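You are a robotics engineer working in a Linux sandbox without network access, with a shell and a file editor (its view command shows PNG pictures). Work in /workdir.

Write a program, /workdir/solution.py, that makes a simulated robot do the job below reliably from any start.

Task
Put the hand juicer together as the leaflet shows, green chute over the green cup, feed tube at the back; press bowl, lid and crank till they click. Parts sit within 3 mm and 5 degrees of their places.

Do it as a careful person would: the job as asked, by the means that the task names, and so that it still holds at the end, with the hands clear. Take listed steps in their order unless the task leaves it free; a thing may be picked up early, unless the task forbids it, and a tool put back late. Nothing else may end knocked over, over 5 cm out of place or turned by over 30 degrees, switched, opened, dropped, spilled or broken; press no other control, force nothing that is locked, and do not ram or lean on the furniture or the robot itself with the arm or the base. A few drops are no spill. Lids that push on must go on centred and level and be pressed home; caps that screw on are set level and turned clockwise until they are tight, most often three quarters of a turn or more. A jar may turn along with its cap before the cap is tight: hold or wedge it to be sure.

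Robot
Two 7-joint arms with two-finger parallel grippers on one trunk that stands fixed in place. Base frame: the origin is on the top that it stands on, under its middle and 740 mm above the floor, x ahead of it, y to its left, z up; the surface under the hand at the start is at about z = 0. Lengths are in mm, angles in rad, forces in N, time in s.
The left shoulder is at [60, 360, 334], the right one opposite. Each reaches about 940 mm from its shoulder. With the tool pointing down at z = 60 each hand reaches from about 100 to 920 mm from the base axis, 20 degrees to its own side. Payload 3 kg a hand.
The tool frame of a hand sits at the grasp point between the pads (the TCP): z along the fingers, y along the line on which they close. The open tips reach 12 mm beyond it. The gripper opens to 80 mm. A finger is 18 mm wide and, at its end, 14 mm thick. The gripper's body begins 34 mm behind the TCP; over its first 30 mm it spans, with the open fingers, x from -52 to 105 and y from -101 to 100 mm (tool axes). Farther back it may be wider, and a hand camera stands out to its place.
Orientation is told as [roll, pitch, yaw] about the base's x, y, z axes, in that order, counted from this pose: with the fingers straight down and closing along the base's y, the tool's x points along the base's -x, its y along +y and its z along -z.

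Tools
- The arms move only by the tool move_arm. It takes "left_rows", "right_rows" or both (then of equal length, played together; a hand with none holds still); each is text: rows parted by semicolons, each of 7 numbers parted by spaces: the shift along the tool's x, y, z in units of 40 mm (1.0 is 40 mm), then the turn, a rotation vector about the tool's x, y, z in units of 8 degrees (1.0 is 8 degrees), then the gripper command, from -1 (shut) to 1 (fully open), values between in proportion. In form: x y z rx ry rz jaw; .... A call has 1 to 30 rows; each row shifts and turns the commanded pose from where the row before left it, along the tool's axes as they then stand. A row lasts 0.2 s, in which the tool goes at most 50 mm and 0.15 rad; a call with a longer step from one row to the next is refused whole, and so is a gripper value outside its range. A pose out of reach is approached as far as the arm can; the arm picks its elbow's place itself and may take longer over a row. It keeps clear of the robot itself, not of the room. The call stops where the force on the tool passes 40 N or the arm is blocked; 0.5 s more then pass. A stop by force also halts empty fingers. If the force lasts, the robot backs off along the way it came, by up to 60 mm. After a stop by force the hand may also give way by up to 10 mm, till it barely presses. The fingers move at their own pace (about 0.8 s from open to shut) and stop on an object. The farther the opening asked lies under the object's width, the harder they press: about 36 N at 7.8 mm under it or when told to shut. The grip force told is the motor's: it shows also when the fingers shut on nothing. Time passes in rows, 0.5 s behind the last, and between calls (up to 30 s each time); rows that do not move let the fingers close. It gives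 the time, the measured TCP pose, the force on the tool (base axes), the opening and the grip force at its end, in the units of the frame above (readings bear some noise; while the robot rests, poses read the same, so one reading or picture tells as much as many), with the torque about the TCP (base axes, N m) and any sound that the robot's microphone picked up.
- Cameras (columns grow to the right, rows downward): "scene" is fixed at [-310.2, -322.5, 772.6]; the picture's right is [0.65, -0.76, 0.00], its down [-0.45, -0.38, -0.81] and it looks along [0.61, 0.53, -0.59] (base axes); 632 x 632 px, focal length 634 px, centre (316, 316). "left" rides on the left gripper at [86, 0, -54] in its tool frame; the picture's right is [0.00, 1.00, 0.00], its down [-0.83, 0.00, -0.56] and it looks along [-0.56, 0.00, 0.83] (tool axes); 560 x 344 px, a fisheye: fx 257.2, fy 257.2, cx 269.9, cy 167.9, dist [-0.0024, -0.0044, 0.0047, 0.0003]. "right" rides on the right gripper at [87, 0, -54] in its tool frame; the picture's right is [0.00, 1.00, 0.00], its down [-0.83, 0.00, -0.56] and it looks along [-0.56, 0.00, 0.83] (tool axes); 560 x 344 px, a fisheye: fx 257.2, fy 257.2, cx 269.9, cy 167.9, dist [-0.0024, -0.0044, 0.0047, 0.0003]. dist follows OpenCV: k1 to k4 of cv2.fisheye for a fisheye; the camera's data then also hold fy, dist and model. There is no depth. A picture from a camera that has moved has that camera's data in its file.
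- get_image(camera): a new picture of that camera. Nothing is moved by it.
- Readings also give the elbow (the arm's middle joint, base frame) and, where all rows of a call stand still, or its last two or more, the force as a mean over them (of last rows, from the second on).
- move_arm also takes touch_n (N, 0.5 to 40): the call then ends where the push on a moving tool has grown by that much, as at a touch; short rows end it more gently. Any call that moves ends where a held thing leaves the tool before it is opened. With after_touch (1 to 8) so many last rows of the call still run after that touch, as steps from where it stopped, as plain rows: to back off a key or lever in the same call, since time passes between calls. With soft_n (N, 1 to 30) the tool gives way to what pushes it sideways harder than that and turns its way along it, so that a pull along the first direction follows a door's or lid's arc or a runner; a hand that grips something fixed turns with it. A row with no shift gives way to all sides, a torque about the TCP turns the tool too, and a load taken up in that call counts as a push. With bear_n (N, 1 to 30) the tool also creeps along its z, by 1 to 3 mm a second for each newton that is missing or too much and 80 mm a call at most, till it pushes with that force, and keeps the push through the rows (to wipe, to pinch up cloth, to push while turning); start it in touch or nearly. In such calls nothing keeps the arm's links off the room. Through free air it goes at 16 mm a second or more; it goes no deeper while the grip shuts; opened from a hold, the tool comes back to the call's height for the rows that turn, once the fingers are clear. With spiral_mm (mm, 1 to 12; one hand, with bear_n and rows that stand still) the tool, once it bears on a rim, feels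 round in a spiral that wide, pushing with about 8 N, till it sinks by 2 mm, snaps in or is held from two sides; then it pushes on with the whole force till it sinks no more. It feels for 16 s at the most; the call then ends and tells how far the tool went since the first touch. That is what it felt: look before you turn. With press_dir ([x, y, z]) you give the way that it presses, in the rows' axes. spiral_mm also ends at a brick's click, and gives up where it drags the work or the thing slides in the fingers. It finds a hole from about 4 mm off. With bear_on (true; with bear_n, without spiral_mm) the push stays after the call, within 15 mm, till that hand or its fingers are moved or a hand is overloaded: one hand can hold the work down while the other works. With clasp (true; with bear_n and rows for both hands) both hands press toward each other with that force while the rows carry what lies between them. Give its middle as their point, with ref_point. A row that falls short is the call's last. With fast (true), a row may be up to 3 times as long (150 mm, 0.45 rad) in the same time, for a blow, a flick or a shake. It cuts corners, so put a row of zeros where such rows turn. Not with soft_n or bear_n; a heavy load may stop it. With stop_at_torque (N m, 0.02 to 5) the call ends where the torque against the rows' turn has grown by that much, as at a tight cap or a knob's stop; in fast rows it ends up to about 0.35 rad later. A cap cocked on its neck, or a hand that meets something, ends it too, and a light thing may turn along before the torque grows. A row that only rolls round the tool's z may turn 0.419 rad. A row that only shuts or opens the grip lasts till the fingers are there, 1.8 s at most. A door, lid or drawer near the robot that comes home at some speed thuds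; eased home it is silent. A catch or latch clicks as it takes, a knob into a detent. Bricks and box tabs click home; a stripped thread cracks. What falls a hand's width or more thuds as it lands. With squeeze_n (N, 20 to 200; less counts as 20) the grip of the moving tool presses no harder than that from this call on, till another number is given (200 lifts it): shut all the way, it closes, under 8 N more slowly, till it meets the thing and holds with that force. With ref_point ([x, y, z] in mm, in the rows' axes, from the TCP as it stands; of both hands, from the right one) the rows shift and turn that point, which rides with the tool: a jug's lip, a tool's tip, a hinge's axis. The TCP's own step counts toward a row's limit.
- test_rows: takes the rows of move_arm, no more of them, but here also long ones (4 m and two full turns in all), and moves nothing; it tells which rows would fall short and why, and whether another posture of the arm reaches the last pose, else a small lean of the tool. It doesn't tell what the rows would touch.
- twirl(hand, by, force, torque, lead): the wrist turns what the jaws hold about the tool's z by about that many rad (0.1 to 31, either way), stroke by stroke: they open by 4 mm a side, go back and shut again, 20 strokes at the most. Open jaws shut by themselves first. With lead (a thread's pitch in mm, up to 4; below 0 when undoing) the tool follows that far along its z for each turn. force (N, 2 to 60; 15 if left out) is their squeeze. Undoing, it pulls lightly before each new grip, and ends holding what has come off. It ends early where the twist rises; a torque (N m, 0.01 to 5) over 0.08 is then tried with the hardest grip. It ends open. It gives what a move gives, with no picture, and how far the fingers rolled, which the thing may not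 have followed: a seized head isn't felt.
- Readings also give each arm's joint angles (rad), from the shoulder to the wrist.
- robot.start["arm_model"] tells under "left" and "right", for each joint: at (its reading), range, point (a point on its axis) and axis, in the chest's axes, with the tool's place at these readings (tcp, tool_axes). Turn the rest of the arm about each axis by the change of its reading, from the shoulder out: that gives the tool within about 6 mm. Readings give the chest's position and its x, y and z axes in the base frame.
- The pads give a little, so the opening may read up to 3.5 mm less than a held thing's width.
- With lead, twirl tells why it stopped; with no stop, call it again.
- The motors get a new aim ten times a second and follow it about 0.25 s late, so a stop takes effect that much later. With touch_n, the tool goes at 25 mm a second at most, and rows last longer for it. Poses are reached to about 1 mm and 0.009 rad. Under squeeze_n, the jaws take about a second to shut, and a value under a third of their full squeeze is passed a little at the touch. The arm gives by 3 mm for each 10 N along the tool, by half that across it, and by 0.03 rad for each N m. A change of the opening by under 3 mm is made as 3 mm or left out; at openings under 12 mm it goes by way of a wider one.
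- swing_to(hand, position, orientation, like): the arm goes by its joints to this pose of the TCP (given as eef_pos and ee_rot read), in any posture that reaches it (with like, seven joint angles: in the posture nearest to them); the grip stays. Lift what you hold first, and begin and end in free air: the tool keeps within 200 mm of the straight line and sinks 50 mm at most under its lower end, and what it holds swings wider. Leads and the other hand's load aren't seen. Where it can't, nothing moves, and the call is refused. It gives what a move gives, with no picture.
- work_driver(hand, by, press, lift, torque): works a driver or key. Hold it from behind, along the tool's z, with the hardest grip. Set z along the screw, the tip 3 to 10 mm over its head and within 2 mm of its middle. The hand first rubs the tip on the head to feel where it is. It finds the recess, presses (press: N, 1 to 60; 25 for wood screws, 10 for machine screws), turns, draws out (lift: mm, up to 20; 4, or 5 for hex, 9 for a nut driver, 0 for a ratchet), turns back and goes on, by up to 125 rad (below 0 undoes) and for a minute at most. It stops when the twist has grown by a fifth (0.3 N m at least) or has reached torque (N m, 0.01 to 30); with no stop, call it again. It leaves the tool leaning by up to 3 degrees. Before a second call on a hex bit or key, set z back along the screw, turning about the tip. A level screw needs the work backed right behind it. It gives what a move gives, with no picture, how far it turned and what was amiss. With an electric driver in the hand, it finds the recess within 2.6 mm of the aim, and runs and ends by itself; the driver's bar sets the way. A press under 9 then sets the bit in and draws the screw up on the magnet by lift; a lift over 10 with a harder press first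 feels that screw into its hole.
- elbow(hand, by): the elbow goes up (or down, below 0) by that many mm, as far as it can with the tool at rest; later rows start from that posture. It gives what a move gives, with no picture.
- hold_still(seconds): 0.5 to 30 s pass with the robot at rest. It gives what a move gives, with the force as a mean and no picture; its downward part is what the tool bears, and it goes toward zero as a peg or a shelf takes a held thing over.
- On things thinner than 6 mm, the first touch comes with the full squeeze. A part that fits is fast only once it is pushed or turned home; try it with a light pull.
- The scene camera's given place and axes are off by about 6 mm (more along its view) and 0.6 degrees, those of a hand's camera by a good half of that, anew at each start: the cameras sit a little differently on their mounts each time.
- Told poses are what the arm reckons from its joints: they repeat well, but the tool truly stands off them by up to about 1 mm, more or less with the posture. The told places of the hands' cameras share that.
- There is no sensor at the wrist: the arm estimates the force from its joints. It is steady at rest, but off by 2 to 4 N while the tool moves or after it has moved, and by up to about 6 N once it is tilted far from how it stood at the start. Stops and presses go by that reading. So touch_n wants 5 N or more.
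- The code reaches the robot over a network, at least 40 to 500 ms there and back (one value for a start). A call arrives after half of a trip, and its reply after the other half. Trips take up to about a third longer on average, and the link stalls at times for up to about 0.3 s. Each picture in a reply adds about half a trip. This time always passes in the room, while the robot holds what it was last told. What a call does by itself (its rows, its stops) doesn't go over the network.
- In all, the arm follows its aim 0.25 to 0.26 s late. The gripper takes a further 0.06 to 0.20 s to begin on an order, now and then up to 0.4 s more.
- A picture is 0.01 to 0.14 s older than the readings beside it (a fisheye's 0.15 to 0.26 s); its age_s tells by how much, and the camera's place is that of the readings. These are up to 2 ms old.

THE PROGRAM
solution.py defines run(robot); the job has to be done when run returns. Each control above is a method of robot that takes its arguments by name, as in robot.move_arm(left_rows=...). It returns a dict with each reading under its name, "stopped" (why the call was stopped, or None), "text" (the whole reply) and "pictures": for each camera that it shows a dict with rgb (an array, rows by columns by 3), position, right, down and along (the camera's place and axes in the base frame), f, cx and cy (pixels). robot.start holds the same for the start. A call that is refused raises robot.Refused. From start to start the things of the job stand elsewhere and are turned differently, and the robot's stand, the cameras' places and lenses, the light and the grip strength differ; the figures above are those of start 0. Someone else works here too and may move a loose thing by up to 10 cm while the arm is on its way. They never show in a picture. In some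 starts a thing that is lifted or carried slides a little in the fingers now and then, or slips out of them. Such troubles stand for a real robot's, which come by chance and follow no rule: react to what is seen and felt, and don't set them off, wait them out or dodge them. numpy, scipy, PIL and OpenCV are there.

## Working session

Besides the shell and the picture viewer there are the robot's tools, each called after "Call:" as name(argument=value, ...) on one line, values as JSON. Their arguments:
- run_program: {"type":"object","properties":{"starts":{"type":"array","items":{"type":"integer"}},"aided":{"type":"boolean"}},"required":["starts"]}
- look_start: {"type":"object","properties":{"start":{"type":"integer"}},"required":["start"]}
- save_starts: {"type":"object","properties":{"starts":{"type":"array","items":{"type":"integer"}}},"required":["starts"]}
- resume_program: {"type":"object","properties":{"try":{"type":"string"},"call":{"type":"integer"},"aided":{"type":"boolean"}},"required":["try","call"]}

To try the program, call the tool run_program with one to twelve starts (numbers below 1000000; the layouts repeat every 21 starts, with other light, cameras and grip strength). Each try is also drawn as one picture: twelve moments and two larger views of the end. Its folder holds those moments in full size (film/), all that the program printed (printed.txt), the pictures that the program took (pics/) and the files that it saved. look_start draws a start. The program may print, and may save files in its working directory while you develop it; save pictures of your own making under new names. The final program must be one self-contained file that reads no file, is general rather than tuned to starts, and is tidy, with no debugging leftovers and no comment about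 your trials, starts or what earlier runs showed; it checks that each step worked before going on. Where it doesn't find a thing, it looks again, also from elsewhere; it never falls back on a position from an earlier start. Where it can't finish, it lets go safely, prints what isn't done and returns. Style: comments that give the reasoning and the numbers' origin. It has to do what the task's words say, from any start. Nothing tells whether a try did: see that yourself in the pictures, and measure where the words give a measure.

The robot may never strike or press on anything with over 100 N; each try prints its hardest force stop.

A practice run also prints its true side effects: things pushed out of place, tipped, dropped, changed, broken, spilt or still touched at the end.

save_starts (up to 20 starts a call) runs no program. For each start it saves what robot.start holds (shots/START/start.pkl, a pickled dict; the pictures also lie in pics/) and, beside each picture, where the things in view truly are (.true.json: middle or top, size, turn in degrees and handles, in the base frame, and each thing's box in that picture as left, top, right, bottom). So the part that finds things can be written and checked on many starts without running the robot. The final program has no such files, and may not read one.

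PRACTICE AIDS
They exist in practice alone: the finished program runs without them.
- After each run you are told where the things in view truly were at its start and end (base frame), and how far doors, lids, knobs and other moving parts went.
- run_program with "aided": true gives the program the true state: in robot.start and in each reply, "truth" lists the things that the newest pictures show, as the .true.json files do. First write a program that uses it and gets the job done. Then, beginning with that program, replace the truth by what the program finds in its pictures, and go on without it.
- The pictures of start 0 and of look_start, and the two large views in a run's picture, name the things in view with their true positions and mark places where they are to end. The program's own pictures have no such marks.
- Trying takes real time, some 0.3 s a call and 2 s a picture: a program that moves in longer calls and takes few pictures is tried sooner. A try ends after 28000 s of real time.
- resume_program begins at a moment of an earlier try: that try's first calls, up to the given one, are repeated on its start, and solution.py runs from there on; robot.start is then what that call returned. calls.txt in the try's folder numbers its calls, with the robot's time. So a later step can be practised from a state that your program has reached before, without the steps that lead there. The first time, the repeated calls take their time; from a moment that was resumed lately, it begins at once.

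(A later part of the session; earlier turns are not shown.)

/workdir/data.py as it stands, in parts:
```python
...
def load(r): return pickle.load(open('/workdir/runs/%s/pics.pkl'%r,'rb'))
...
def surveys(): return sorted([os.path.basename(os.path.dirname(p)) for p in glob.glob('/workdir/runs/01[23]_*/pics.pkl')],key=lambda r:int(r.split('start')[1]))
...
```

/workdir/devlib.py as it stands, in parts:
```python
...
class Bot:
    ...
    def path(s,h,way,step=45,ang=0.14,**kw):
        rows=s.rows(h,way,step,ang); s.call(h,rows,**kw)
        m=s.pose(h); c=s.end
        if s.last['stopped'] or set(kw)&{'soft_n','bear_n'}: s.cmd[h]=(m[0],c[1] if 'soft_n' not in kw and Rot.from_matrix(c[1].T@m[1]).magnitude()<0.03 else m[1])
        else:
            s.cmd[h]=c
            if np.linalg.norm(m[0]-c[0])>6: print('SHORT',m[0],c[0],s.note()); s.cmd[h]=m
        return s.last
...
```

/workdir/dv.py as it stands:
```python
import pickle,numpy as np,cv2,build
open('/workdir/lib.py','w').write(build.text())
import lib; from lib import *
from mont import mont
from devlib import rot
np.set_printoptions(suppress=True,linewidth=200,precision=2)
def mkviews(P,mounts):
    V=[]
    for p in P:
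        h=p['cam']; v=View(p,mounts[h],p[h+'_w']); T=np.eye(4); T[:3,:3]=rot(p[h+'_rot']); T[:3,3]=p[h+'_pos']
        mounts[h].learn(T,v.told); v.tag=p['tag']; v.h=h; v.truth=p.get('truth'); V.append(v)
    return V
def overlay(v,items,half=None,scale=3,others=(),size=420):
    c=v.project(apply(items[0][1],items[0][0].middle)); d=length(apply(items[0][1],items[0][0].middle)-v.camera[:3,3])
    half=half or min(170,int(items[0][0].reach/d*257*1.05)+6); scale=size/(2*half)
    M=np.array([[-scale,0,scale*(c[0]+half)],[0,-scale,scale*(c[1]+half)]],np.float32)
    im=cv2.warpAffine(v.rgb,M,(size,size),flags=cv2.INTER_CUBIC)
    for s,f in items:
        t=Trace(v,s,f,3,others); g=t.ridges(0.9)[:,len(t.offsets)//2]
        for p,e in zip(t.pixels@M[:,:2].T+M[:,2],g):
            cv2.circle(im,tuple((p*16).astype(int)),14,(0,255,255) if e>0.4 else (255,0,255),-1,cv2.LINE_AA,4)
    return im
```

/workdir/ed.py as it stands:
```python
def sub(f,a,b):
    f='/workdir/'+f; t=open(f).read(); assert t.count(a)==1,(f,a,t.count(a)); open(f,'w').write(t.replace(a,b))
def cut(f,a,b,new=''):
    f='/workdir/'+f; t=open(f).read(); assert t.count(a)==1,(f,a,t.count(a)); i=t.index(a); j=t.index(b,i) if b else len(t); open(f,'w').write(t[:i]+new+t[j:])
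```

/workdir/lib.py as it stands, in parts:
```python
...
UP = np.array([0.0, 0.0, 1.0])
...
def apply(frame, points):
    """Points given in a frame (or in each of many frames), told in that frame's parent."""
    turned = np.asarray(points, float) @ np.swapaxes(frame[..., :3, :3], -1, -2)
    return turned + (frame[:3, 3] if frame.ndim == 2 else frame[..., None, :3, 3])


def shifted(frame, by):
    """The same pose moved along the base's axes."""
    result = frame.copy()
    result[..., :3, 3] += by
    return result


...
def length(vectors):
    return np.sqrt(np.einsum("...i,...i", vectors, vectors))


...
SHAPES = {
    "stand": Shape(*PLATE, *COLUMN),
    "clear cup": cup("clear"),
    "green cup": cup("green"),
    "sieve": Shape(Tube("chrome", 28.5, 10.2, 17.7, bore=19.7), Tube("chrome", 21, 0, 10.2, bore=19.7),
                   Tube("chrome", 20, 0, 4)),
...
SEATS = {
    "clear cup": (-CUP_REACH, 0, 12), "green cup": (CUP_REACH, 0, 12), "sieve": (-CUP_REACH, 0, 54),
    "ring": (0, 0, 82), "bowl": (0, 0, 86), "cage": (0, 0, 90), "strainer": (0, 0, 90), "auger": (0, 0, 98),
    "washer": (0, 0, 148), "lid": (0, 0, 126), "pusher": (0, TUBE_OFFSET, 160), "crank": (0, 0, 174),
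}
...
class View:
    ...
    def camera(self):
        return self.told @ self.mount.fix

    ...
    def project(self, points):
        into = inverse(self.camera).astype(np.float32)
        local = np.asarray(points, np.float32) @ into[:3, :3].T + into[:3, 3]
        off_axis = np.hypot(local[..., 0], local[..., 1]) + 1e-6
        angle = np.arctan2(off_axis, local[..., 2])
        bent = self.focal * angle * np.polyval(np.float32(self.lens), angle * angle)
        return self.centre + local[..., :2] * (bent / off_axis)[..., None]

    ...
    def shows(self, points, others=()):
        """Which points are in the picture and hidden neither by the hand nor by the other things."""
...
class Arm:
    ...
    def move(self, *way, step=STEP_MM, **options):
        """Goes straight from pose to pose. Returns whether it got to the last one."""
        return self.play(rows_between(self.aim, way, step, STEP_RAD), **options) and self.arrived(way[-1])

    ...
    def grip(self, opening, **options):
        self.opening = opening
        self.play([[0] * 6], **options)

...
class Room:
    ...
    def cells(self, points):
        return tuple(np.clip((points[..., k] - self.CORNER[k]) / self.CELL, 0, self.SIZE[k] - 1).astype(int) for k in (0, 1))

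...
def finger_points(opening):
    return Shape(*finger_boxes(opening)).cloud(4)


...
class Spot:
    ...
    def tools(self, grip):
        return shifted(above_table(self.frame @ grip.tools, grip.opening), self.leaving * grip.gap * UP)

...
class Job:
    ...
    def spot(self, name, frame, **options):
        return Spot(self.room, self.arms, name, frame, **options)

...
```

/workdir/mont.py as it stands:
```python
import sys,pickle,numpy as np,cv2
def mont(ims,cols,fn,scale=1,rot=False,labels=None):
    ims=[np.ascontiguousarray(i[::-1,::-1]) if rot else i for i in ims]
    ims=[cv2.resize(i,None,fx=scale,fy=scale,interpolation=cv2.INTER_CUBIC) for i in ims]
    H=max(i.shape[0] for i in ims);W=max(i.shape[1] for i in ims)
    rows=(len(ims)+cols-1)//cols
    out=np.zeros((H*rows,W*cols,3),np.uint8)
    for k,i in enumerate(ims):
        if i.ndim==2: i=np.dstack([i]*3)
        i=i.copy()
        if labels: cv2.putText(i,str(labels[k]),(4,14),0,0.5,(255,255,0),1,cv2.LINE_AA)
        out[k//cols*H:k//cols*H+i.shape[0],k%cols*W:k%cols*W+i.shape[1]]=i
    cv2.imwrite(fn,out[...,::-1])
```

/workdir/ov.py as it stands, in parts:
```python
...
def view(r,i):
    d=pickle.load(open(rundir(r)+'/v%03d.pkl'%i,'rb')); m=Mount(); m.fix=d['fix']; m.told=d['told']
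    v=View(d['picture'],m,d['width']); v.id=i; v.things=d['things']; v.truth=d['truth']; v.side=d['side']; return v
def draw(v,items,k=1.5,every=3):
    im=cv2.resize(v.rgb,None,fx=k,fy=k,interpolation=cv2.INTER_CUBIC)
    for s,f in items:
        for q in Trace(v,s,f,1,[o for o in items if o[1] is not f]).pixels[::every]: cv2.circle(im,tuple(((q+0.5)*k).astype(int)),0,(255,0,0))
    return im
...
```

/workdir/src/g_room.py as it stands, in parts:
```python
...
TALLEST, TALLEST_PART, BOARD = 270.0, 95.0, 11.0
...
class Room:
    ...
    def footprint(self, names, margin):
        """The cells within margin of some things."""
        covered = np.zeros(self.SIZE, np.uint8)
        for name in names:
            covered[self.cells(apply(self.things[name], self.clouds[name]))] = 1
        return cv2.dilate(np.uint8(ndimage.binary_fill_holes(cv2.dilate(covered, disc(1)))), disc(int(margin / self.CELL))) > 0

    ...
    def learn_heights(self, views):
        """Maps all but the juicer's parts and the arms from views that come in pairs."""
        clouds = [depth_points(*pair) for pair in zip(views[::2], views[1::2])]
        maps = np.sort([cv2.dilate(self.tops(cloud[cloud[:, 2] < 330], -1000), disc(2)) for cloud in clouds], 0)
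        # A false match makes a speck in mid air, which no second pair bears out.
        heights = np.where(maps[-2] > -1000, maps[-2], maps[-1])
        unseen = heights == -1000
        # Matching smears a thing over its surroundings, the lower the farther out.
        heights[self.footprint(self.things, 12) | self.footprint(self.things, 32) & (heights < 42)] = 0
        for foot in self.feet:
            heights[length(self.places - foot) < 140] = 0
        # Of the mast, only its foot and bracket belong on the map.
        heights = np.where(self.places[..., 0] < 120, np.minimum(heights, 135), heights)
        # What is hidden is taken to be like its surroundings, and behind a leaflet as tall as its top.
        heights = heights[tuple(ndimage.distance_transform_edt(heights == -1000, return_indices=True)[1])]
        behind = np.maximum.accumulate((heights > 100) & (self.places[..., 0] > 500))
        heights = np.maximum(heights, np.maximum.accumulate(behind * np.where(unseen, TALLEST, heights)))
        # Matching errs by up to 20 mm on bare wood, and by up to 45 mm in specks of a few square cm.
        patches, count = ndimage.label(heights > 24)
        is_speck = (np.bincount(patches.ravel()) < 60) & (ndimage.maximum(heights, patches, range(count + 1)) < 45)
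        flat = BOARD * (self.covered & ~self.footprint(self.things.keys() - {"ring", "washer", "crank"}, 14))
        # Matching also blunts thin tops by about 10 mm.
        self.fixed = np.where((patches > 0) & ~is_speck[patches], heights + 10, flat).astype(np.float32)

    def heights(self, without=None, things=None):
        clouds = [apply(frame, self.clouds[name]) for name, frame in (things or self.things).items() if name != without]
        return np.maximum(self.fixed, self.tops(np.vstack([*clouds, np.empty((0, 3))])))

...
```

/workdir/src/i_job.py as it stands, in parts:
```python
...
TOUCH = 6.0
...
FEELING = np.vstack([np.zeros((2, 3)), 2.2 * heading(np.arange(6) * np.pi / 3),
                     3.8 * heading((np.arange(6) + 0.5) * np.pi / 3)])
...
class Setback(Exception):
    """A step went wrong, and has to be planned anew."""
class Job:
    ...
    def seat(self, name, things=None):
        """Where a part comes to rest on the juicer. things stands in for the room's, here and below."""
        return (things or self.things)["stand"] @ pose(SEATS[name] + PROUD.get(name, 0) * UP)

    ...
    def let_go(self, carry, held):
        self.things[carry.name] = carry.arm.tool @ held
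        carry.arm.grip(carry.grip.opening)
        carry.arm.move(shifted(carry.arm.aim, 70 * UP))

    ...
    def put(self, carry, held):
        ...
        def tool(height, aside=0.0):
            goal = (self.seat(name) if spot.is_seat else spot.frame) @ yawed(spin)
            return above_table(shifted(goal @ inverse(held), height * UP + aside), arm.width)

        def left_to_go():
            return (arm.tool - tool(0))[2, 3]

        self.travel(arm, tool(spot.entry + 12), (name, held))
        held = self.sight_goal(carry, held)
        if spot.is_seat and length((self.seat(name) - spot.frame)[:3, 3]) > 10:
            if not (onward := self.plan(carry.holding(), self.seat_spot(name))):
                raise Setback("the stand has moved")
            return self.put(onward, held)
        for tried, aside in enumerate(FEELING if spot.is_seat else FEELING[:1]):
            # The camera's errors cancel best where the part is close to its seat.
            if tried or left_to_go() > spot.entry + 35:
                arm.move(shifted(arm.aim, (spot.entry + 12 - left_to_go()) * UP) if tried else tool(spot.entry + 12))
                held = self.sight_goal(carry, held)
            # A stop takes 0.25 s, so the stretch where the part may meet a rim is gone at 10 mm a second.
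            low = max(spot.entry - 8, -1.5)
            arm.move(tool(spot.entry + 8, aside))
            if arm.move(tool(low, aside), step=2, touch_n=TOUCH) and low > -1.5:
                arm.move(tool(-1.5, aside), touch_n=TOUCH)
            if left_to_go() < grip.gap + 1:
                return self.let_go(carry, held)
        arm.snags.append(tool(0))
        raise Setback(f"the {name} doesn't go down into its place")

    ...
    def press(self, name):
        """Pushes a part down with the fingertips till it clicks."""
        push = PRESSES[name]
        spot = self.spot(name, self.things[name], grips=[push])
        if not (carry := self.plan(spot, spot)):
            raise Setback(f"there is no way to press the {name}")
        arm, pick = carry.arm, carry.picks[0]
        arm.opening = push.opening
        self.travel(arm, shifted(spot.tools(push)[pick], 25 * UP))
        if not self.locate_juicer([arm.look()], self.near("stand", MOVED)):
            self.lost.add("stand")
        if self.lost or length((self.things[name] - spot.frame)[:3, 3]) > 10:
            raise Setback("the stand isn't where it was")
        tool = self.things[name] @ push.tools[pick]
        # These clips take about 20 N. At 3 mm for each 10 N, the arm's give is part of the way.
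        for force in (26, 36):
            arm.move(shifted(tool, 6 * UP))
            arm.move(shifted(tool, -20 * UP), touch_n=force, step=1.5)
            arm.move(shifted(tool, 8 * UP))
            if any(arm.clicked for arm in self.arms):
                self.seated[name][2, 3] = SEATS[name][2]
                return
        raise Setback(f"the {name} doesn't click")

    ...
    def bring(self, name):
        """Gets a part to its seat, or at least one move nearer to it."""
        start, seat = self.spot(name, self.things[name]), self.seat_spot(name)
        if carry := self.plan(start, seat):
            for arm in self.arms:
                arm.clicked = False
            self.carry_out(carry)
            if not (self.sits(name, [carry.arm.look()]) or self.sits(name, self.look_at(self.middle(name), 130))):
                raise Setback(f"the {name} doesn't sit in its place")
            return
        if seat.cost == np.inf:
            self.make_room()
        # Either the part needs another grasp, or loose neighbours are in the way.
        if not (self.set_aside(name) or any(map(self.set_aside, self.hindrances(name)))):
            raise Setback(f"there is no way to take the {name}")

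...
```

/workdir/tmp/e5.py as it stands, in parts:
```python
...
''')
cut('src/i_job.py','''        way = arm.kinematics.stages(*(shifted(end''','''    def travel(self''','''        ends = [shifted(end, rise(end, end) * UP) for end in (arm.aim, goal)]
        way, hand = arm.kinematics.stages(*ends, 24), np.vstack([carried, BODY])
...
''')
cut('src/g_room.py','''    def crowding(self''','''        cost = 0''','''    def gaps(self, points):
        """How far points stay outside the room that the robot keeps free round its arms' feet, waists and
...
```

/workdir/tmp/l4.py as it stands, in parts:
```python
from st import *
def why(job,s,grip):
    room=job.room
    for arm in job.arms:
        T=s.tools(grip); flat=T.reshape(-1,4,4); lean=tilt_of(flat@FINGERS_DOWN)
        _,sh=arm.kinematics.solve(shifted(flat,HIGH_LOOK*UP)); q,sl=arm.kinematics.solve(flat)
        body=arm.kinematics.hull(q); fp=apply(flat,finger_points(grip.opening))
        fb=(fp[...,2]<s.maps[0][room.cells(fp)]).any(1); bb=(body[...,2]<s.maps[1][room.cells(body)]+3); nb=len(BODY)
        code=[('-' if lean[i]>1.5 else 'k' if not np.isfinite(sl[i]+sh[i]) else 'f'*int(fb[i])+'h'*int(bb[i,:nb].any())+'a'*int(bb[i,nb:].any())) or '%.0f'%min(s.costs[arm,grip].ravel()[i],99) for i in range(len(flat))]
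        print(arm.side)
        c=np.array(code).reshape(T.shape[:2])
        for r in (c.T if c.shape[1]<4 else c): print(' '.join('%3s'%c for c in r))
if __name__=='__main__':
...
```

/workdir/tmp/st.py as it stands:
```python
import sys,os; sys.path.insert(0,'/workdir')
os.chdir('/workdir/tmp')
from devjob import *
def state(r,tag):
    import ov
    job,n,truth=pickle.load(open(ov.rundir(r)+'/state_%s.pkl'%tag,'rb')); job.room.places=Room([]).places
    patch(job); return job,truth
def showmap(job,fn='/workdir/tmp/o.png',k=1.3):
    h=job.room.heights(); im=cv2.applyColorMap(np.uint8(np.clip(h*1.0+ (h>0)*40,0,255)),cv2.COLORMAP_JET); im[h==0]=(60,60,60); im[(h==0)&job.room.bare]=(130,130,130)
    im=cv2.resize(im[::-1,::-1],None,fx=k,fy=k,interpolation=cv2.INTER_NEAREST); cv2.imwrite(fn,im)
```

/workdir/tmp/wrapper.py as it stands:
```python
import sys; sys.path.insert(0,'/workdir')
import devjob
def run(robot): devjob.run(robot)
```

```bash
cd /workdir/tmp; cat > l5.py <<'E'
from l4 import *
job,truth=state('26:52','crank'); print(job.things['crank'].round(2)); print(truth['crank'])
s=job.spot('crank',job.things['crank']); g=GRIPS['crank'][0]
T=s.tools(g)[16]
for t in T:
    fp=apply(t,finger_points(g.opening)); bad=fp[:,2]<s.maps[0][job.room.cells(fp)]
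    print(t[:3,3].round(0),bad.sum(), fp[bad][:3].round(0), s.maps[0][job.room.cells(fp)][bad][:3], job.room.fixed[job.room.cells(fp)][bad][:3])
import data
for r in data.surveys():
    for t in data.load(r)[0][-1] if 0 else []: pass
import json,glob
for f in sorted(glob.glob('/workdir/shots/*/pics/*scene.true.json'),key=lambda f:int(f.split('/')[3])):
    d=json.load(open(f)); d=d if isinstance(d,list) else d.get('things',d)
    for t in d:
        if t['name']=='crank': print(f.split('/')[3],t['centre'],t['size'],t['yaw'])
E
python3 l5.py
```

```text
[[  0.05   1.    -0.03 463.  ]
 [ -1.     0.04  -0.06 182.74]
 [ -0.06   0.03   1.    11.9 ]
 [  0.     0.     0.     1.  ]]
{'name': 'crank', 'centre': [464.0, 141.0, 39.0], 'size': [95.0, 22.0, 63.0], 'yaw': -88.0, 'tilt': 4, 'foot_top_z': [4.0, 74.0]}
[465. 103.  62.] 2 [[466.  77.  48.]
 [462.  77.  48.]] [55.58 55.58] [55.58 55.58]
[465. 103.  62.] 2 [[464.  79.  48.]
 [464.  75.  48.]] [55.58 55.58] [0. 0.]
0 [431.0, 99.0, 14.0] [95.0, 22.0, 63.0] -70.0
1 [181.0, 2.0, 9.0] [95.0, 22.0, 63.0] -2.0
2 [237.0, 82.0, 9.0] [95.0, 22.0, 63.0] 89.0
3 [103.0, -88.0, 9.0] [95.0, 22.0, 63.0] -125.0
4 [200.0, -86.0, 9.0] [95.0, 22.0, 63.0] -161.0
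5 [470.0, -18.0, 39.0] [95.0, 22.0, 63.0] -97.0
6 [486.0, 227.0, 39.0] [95.0, 22.0, 63.0] -92.0
7 [239.0, 122.0, 9.0] [95.0, 22.0, 63.0] 88.0
8 [478.0, -71.0, 39.0] [95.0, 22.0, 63.0] -90.0
9 [465.0, 12.0, 18.0] [95.0, 22.0, 63.0] -3.0
10 [464.0, 141.0, 39.0] [95.0, 22.0, 63.0] -88.0
11 [229.0, 95.0, 9.0] [95.0, 22.0, 63.0] 102.0
12 [471.0, -156.0, 16.0] [95.0, 22.0, 63.0] -8.0
13 [524.0, -2.0, 17.0] [95.0, 22.0, 63.0] 96.0
14 [456.0, -194.0, 9.0] [95.0, 22.0, 63.0] 148.0
15 [473.0, -64.0, 39.0] [95.0, 22.0, 63.0] -89.0
16 [470.0, -136.0, 39.0] [95.0, 22.0, 63.0] -93.0
17 [376.0, -189.0, 9.0] [95.0, 22.0, 63.0] 34.0
18 [478.0, -43.0, 25.0] [95.0, 22.0, 63.0] -13.0
19 [157.0, -106.0, 9.0] [95.0, 22.0, 63.0] 144.0
20 [164.0, 4.0, 9.0] [95.0, 22.0, 63.0] -171.0
21 [431.0, 99.0, 14.0] [95.0, 22.0, 63.0] -70.0
22 [181.0, 2.0, 9.0] [95.0, 22.0, 63.0] -2.0
```

```bash
cd /workdir/tmp; cat > l5.py <<'E'
from l4 import *
import ov
job,truth=state('26:52','crank')
F=job.room.fixed; c=job.room.cells(np.array([465,80.,0]))
print(F[c[0]-14:c[0]+15:2,c[1]-20:c[1]+15:2].round(0).astype(int))
V=[ov.view('26:52',i) for i in range(18)]
p=np.array([465,90,30.])
V=sorted([v for v in V if v.shows(p[None])[0]],key=lambda v:length(v.camera[:3,3]-p))[:4]
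ims=[]
for v in V:
    im=ov.draw(v,[(SHAPES['crank'],job.things['crank'])],3); q=(v.project(p[None])[0]*3).astype(int)
    for z in (11,55):
        cv2.circle(im,tuple((v.project(np.array([[466,77,z]]))[0]*3).astype(int)),3,(0,255,0))
    im=np.pad(im,((200,200),(200,200),(0,0))); ims.append(im[q[1]+50:q[1]+350,q[0]:q[0]+400])
from mont import mont
mont(ims,2,'/workdir/tmp/o.png',1)
E
python3 l5.py
```

```text
[[ 0  0  0  0  0  0  0 11 11 11 11 11 11 11 11 11 11 11]
 [ 0  0  0  0  0  0 11 11 11 11 11 11 11 11 11 11 11 11]
 [ 0  0  0  0  0  0 11 11 11 11 11 11 11 11 11 11 11 11]
 [ 0  0  0  0  0  0 11 11 11 11 11 11 11 11 11 11 11 11]
 [ 0  0  0  0  0  0 11 11 11 11 11 11 11 11 11 11 11 11]
 [ 0  0  0  0  0  0  0 11 11 11 11 11 11 11 11 11 11 11]
 [ 0  0  0  0  0  0  0  0  0 56 11 11 11 11 11 11 11 11]
 [ 0  0  0  0  0  0  0  0  0 56  0  0  0 11 11  0 11 11]
 [ 0  0  0  0  0  0  0  0  0  0  0  0  0  0  0  0  0 11]
 [ 0  0  0  0  0  0  0  0  0  0  0  0  0  0  0  0  0 11]
 [ 0  0  0  0  0  0  0  0  0  0  0  0  0  0  0  0  0  0]
 [ 0  0  0  0  0  0  0  0  0  0 56  0  0  0  0  0  0  0]
 [ 0  0  0  0  0  0  0  0  0  0  0  0  0  0  0  0  0  0]
 [ 0  0  0  0  0  0  0  0  0  0  0  0  0  0  0  0  0  0]
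 [ 0  0  0  0  0  0  0  0  0  0  0  0  0  0  0  0  0  0]]
```

View /workdir/tmp/o.png

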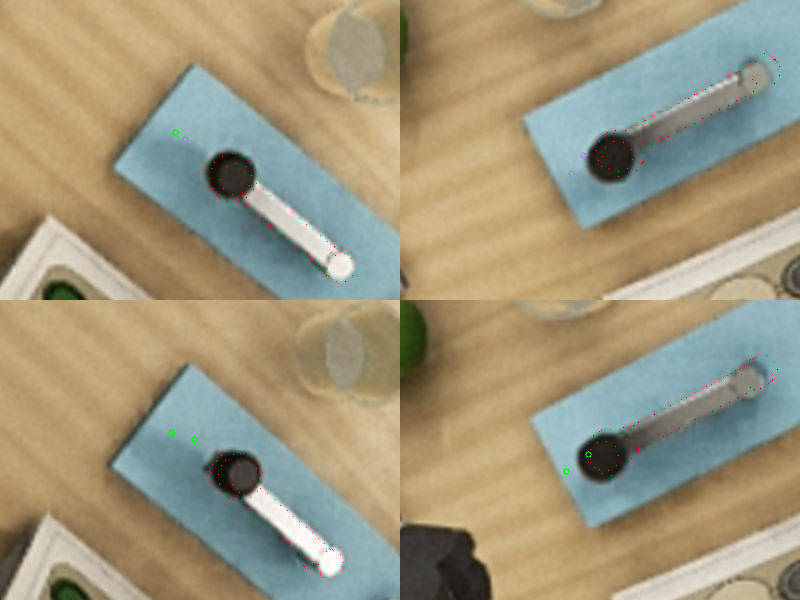

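```bash
cd /workdir; for r in 026_start45 026_start44 026_start52 024_start27; do echo $r; awk '/== ring/{p=1} /== bowl/{p=0} p' runs/$r/log.txt | grep -v "fit in_hand\|sight\|held\|plan" | cut -c1-150; done; awk '/== lid/{p=1} /== pusher/{p=0} p' runs/026_start44/log.txt | cut -c1-170 | tail -12
```

```text
026_start45
== ring call 211 t269 real 456
      #220 t280 r {'touch_n': 6.0} pos 462.0 101.0 68.0 F -0.7 0.9 0.5 w 63.5   []
      #223 t283 r {'touch_n': 6.0} pos 462.3 100.7 28.8 F 0.5 0.7 -0.2 w 63.5   []
      #224 t285 r {'squeeze_n': 20} pos 462.3 100.7 28.8 F 0.5 0.7 -0.2 w 45.8   []
    fit fit_near [40] score 0.65 shown 0.64 step -0.9 0.9 -0.3 / 0.0 -0.2 -0.1
      #230 t292 r {'touch_n': 6.0} pos 324.7 84.4 106.0 F -0.8 2.6 0.3 w 45.6 stopped in row 8 (right hand): TOUCH  []
    fit fit_near [41] score 0.60 shown 0.59 step -0.1 -0.0 -0.4 / 0.1 -0.1 0.0
      #235 t297 r {'touch_n': 6.0} pos 324.5 85.4 105.7 F -0.5 1.4 0.5 w 45.6 stopped in row 7 (right hand): TOUCH  []
    fit fit_near [42] score 0.63 shown 0.64 step -0.1 -0.0 -0.2 / 0.1 -0.1 0.0
      #240 t301 r {'touch_n': 6.0} pos 326.3 86.9 107.3 F 0.2 0.3 0.2 w 45.6 stopped in row 6 (right hand): TOUCH  []
    fit fit_near [43] score 0.64 shown 0.64 step 0.1 -0.1 -0.2 / 0.1 -0.1 0.0
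      #245 t306 r {'touch_n': 6.0} pos 325.4 87.5 106.8 F 0.4 1.3 -0.5 w 45.6 stopped in row 6 (right hand): TOUCH  []
    fit fit_near [44] score 0.65 shown 0.64 step 0.1 0.1 -0.2 / 0.1 -0.1 0.0
      #250 t311 r {'touch_n': 6.0} pos 322.9 88.3 103.3 F -0.9 1.3 0.4 w 45.2 stopped in row 8 (right hand): TOUCH  []
    fit fit_near [45] score 0.59 shown 0.65 step -0.2 -0.1 -0.3 / 0.1 -0.1 -0.0
      #255 t315 r {'touch_n': 6.0} pos 322.3 87.6 104.1 F 0.3 0.7 0.5 w 45.2 stopped in row 5 (right hand): TOUCH  []
    fit fit_near [46] score 0.62 shown 0.63 step 0.2 0.1 -0.0 / 0.1 -0.1 -0.0
      #260 t319 r {'touch_n': 6.0} pos 323.1 86.4 104.1 F 1.4 3.8 1.2 w 45.2 stopped in row 5 (right hand): TOUCH  []
    fit fit_near [47] score 0.59 shown 0.60 step -0.0 -0.2 -0.0 / 0.1 -0.0 -0.0
      #265 t323 r {'touch_n': 6.0} pos 324.9 82.8 107.4 F -0.2 2.3 0.6 w 45.2 stopped in row 3 (right hand): TOUCH  []
    fit fit_near [48] score 0.60 shown 0.60 step -0.2 0.1 -0.2 / 0.1 -0.1 -0.0
      #270 t327 r {'touch_n': 6.0} pos 325.7 91.9 106.3 F -3.4 1.3 0.1 w 45.2 stopped in row 3 (right hand): TOUCH  []
    fit fit_near [49] score 0.62 shown 0.71 step 0.4 0.2 -0.0 / 0.1 -0.0 0.1
      #275 t332 r {'touch_n': 6.0} pos 326.2 90.4 107.9 F 0.4 2.2 0.6 w 45.2 stopped in row 5 (right hand): TOUCH  []
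    fit fit_near [50] score 0.62 shown 0.64 step -0.3 -0.2 0.0 / 0.1 -0.1 -0.0
      #280 t336 r {'touch_n': 6.0} pos 320.8 87.6 107.2 F -0.1 0.3 0.9 w 45.2 stopped in row 5 (right hand): TOUCH  []
    fit fit_near [51] score 0.60 shown 0.64 step 0.1 0.3 -0.3 / 0.0 -0.1 -0.0
      #285 t341 r {'touch_n': 6.0} pos 322.0 84.0 106.1 F 1.5 2.0 0.9 w 45.2 stopped in row 7 (right hand): TOUCH  []
    fit fit_near [52] score 0.60 shown 0.65 step -0.1 -0.2 -0.1 / 0.0 -0.1 0.0
      #290 t345 r {'touch_n': 6.0} pos 324.4 81.9 107.2 F 0.2 0.6 1.9 w 45.2 stopped in row 5 (right hand): TOUCH  []
    fit fit_near [53] score 0.63 shown 0.65 step 0.0 0.0 -0.2 / 0.1 -0.1 0.0
      #295 t350 r {'touch_n': 6.0} pos 327.3 84.2 107.7 F 0.5 1.7 0.1 w 45.2 stopped in row 6 (right hand): TOUCH  []
  !! the ring doesn't go down into its place
      #307 t362 r {'touch_n': 6.0} pos 462.4 101.5 27.9 F -0.5 1.4 1.6 w 45.2 stopped in row 5 (right hand): TOUCH  []
== ring call 309 t364 real 613
      #319 t377 r {'touch_n': 6.0} pos 462.2 102.3 66.6 F -0.4 0.3 -0.1 w 63.3   []
      #322 t380 r {'touch_n': 6.0} pos 462.6 101.8 28.7 F -0.3 2.2 -0.1 w 63.3   []
      #323 t382 r {'squeeze_n': 20} pos 463.0 101.2 28.9 F 0.0 1.3 -0.2 w 46.9   []
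    fit fit_near [58] score 0.62 shown 0.86 step -0.6 -1.3 0.1 / 0.1 0.1 0.1
      #330 t391 r {'touch_n': 6.0} pos 323.8 86.5 106.6 F 0.3 1.8 0.3 w 46.9 stopped in row 7 (right hand): TOUCH  []
    fit fit_near [59] score 0.61 shown 0.81 step -0.2 0.0 0.4 / 0.1 0.2 -0.0
      #335 t395 r {'touch_n': 6.0} pos 324.2 85.4 101.0 F -0.5 1.1 0.0 w 46.9   []
      #336 t396 r {'touch_n': 6.0} pos 324.6 85.8 94.4 F -0.5 1.7 -0.5 w 46.9 stopped in row 1 (right hand): the force on the tool passed its limit at
    fit fit_near [60] score 0.62 shown 0.95 step 0.1 -0.3 -0.1 / -0.0 0.1 -0.0
    fit sits [60] score 0.82 shown 0.78 step -0.1 0.6 0.3 / -0.0 0.2 -0.0
    TRUE miss 1.0 -0.2 0.1  stand err -1.3 0.8 -0.1 y-0.6
026_start44
== ring call 186 t236 real 420
      #195 t248 r {'touch_n': 6.0} pos 484.4 98.8 67.8 F -0.2 -1.4 0.4 w 63.4   []
      #198 t252 r {'touch_n': 6.0} pos 484.1 98.4 29.0 F -0.1 -1.8 1.5 w 63.4   []
      #199 t254 r {'squeeze_n': 20} pos 484.0 98.4 29.0 F -0.2 -1.8 1.3 w 45.1   []
    fit fit_near [39] score 0.68 shown 0.64 step -1.2 -0.3 -0.7 / 0.1 -0.2 0.0
      #206 t263 r {'touch_n': 6.0} pos 348.2 73.7 116.2 F 0.4 -3.2 2.5 w 45.1   []
      #207 t265 r {'touch_n': 6.0} pos 348.2 73.7 94.4 F 1.1 -1.2 -0.1 w 45.1 stopped in row 1 (right hand): TOUCH  []
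    fit fit_near [40] score 0.71 shown 0.88 step 0.1 0.0 -0.7 / 0.1 -0.2 0.0
    fit sits [40] score 0.86 shown 0.79 step 1.1 0.1 1.1 / 0.1 0.1 -0.0
    TRUE miss 0.0 0.0 0.1  stand err 0.7 -0.0 -0.7 y-0.1
026_start52
== ring call 165 t195 real 369
      #174 t206 r {'touch_n': 6.0} pos 457.8 328.7 68.4 F -1.6 -0.4 1.3 w 63.1   []
      #177 t209 r {'touch_n': 6.0} pos 458.1 328.1 29.3 F 0.1 0.0 2.3 w 63.1   []
      #178 t211 r {'squeeze_n': 20} pos 458.1 328.1 29.2 F 0.0 0.0 2.3 w 47.0   []
    fit fit_near [35] score 0.66 shown 0.74 step -1.2 0.2 1.4 / 0.1 -0.2 0.2
      #184 t218 r {'touch_n': 6.0} pos 330.5 315.3 101.3 F -0.1 -0.6 1.8 w 47.0   []
      #185 t219 r {'touch_n': 6.0} pos 330.4 315.4 95.0 F 0.0 -2.0 2.3 w 47.0 stopped in row 1 (right hand): TOUCH  []
    fit fit_near [36] score 0.69 shown 0.90 step -0.4 -0.3 1.2 / 0.0 -0.1 -0.0
    fit sits [36] score 0.83 shown 0.78 step 0.7 0.1 0.3 / -0.1 0.0 0.0
    TRUE miss 0.0 0.0 0.1  stand err -1.0 0.6 1.2 y0.3
024_start27
== ring call 252 t398 real 527
      #261 t412 l {'touch_n': 6.0} pos 494.5 414.3 72.0 F -1.4 0.7 0.2 w 63.3   []
      #264 t416 l {'touch_n': 6.0} pos 493.8 413.6 31.2 F -3.1 -0.1 0.3 w 63.3   []
      #265 t418 l {'squeeze_n': 20} pos 493.7 413.5 31.2 F -3.1 -0.4 0.2 w 45.9   []
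    fit fit_near [47] score 0.64 shown 0.75 step 0.8 -0.4 0.8 / -0.2 -0.1 -0.1
    fit fit_near [48] score 0.65 shown 0.71 step -0.2 0.1 0.5 / -0.3 0.0 -0.0
      #275 t432 l {'touch_n': 6.0} pos 328.8 389.5 108.3 F -1.8 0.0 -2.0 w 45.9 stopped in row 7 (left hand): TOUCH  []
    fit fit_near [49] score 0.65 shown 0.71 step 0.1 -0.1 0.6 / -0.3 -0.0 0.1
      #280 t438 l {'touch_n': 6.0} pos 327.5 389.6 101.8 F 0.0 1.4 2.7 w 45.9   []
      #281 t439 l {'touch_n': 6.0} pos 327.2 389.3 97.4 F 0.3 1.3 2.3 w 45.9 stopped in row 1 (left hand): TOUCH  []
    fit fit_near [50] score 0.66 shown 0.95 step 0.0 -0.0 0.6 / -0.3 -0.0 -0.1
    fit sits [50] score 0.88 shown 0.80 step 0.3 -0.3 0.7 / 0.4 -0.4 0.0
    TRUE miss 0.7 -0.7 0.1  stand err 0.0 -1.8 0.6 y-0.5
    fit in_hand [66] score 0.68 shown 0.71 step -0.1 0.0 0.0 / -0.0 -0.0 0.1
    fit in_hand [66] score 0.68 shown 0.71 step -0.1 0.0 0.0 / -0.0 -0.0 0.1
    held err 1.1 -0.2 0.3 y-0.2 stand err 1.1 0.2 -1.2 y-0.2
    fit fit_near [66] score 0.62 shown 0.77 step 0.2 0.0 -1.1 / 0.1 0.3 -0.1
      #393 t498 r {'touch_n': 6.0} pos 375.4 74.5 203.7 F 0.5 -1.6 -0.7 w 36.5   []
      #394 t500 r {'touch_n': 6.0} pos 375.8 75.0 176.8 F 0.1 -1.4 2.7 w 36.5 stopped in row 1 (right hand): TOUCH  []
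    fit fit_near [67] score 0.64 shown 0.60 step -0.1 -0.3 -1.3 / -0.0 -0.0 0.1
    fit sits [67] score 0.69 shown 1.00 step 0.3 0.7 0.7 / 0.8 -0.1 0.0
    TRUE miss 0.0 0.0 2.3 y0.0 stand err 0.9 0.1 -1.3 y-0.1
  plan lid right grip press cost 2.0 lean 0.01 0.01 to 350 75 128
    fit fit_near [68] score 0.65 shown 0.99 step -0.2 -0.8 -0.3 / -0.1 0.0 0.1
      #409 t519 r {'touch_n': 26} pos 348.2 75.1 171.6 F 0.2 -1.9 1.4 w 49.6 stopped in row 15 (right hand): TOUCH snap []
```

```bash
cd /workdir; cat > tmp/e1.py <<'E'
import sys; sys.path.insert(0,'/workdir')
from ed import *
sub('src/g_room.py','''        # Matching errs by up to 20 mm on bare wood, and by up to 45 mm in specks of a few square cm.
        patches, count = ndimage.label(heights > 24)
        is_speck = (np.bincount(patches.ravel()) < 60) & (ndimage.maximum(heights, patches, range(count + 1)) < 45)
''','''        # Matching errs by up to 20 mm on bare wood, by up to 45 mm in specks of a few square cm (60 cells),
        # and by any amount in smaller ones.
        patches, count = ndimage.label(heights > 24)
        sizes, peaks = np.bincount(patches.ravel()), ndimage.maximum(heights, patches, range(count + 1))
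        is_speck = (sizes < 60) & (peaks < 45) | (sizes < 25) & (peaks < TALLEST_PART)
''')
sub('src/g_room.py','''    def heights(self, without=None, things=None):''','''    def doubt_round(self, name):
        """Wipes what is low off the map round a part. It may be the part's own smear, and a hand that
        meets something there stops at the touch."""
        smear = self.footprint([name], 45) & (self.fixed < TALLEST_PART + 10)
        self.fixed[smear] = BOARD * self.covered[smear]

    def heights(self, without=None, things=None):''')
sub('src/i_job.py','''            raise Setback(f"there is no way to take the {name}")''','''            self.room.doubt_round(name)
            self.lost.add(name)
            raise Setback(f"there is no way to take the {name}")''')
sub('src/i_job.py','''            low = max(spot.entry - 8, -1.5)
            arm.move(tool(spot.entry + 8, aside))
            if arm.move(tool(low, aside), step=2, touch_n=TOUCH) and low > -1.5:
                arm.move(tool(-1.5, aside), touch_n=TOUCH)
            if left_to_go() < grip.gap + 1:
                return self.let_go(carry, held)''','''            arm.move(tool(spot.entry + 8, aside))
            if arm.move(tool(max(spot.entry - 8, lowest), aside), step=2, touch_n=push) and spot.entry - 8 > lowest:
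                arm.move(tool(lowest, aside), touch_n=push)
            if left_to_go() < enough:
                return self.let_go(carry, held)''')
sub('src/i_job.py','''        for tried, aside in enumerate(FEELING''','''        lowest, enough, push = grip.gap - 3.5, grip.gap + 1, TOUCH
        if spot.is_seat and name == "ring":
            # Squashed by the jaws, its bore needs a push to pass the spindle's shoulder, 14 mm above its seat.
            # Past that, it springs back and drops once it is let go.
            enough, push = 12.5, 14
        for tried, aside in enumerate(FEELING''')
sub('src/i_job.py','''        # These clips take about 20 N. At 3 mm for each 10 N, the arm's give is part of the way.
        for force in (26, 36):
            arm.move(shifted(tool, 6 * UP))
            arm.move(shifted(tool, -20 * UP), touch_n=force, step=1.5)
            arm.move(shifted(tool, 8 * UP))
            if any(arm.clicked for arm in self.arms):
                self.seated[name][2, 3] = SEATS[name][2]
                return
        raise Setback(f"the {name} doesn't click")''','''        # These clips take about 20 N, and the second press makes sure that the part is right home.
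        # At 3 mm for each 10 N, the arm's give is part of the way.
        arm.move(shifted(tool, 6 * UP))
        for force in (26, 33):
            arm.move(shifted(tool, -24 * UP), touch_n=force, step=1.5)
            arm.move(shifted(tool, 6 * UP))
        if not any(arm.clicked for arm in self.arms):
            raise Setback(f"the {name} doesn't click")
        self.seated[name][2, 3] = SEATS[name][2]''')
E
python3 tmp/e1.py; python3 build.py; cp tmp/wrapper.py solution.py; python3 -c "import lib"
```

```text
(no output)
```

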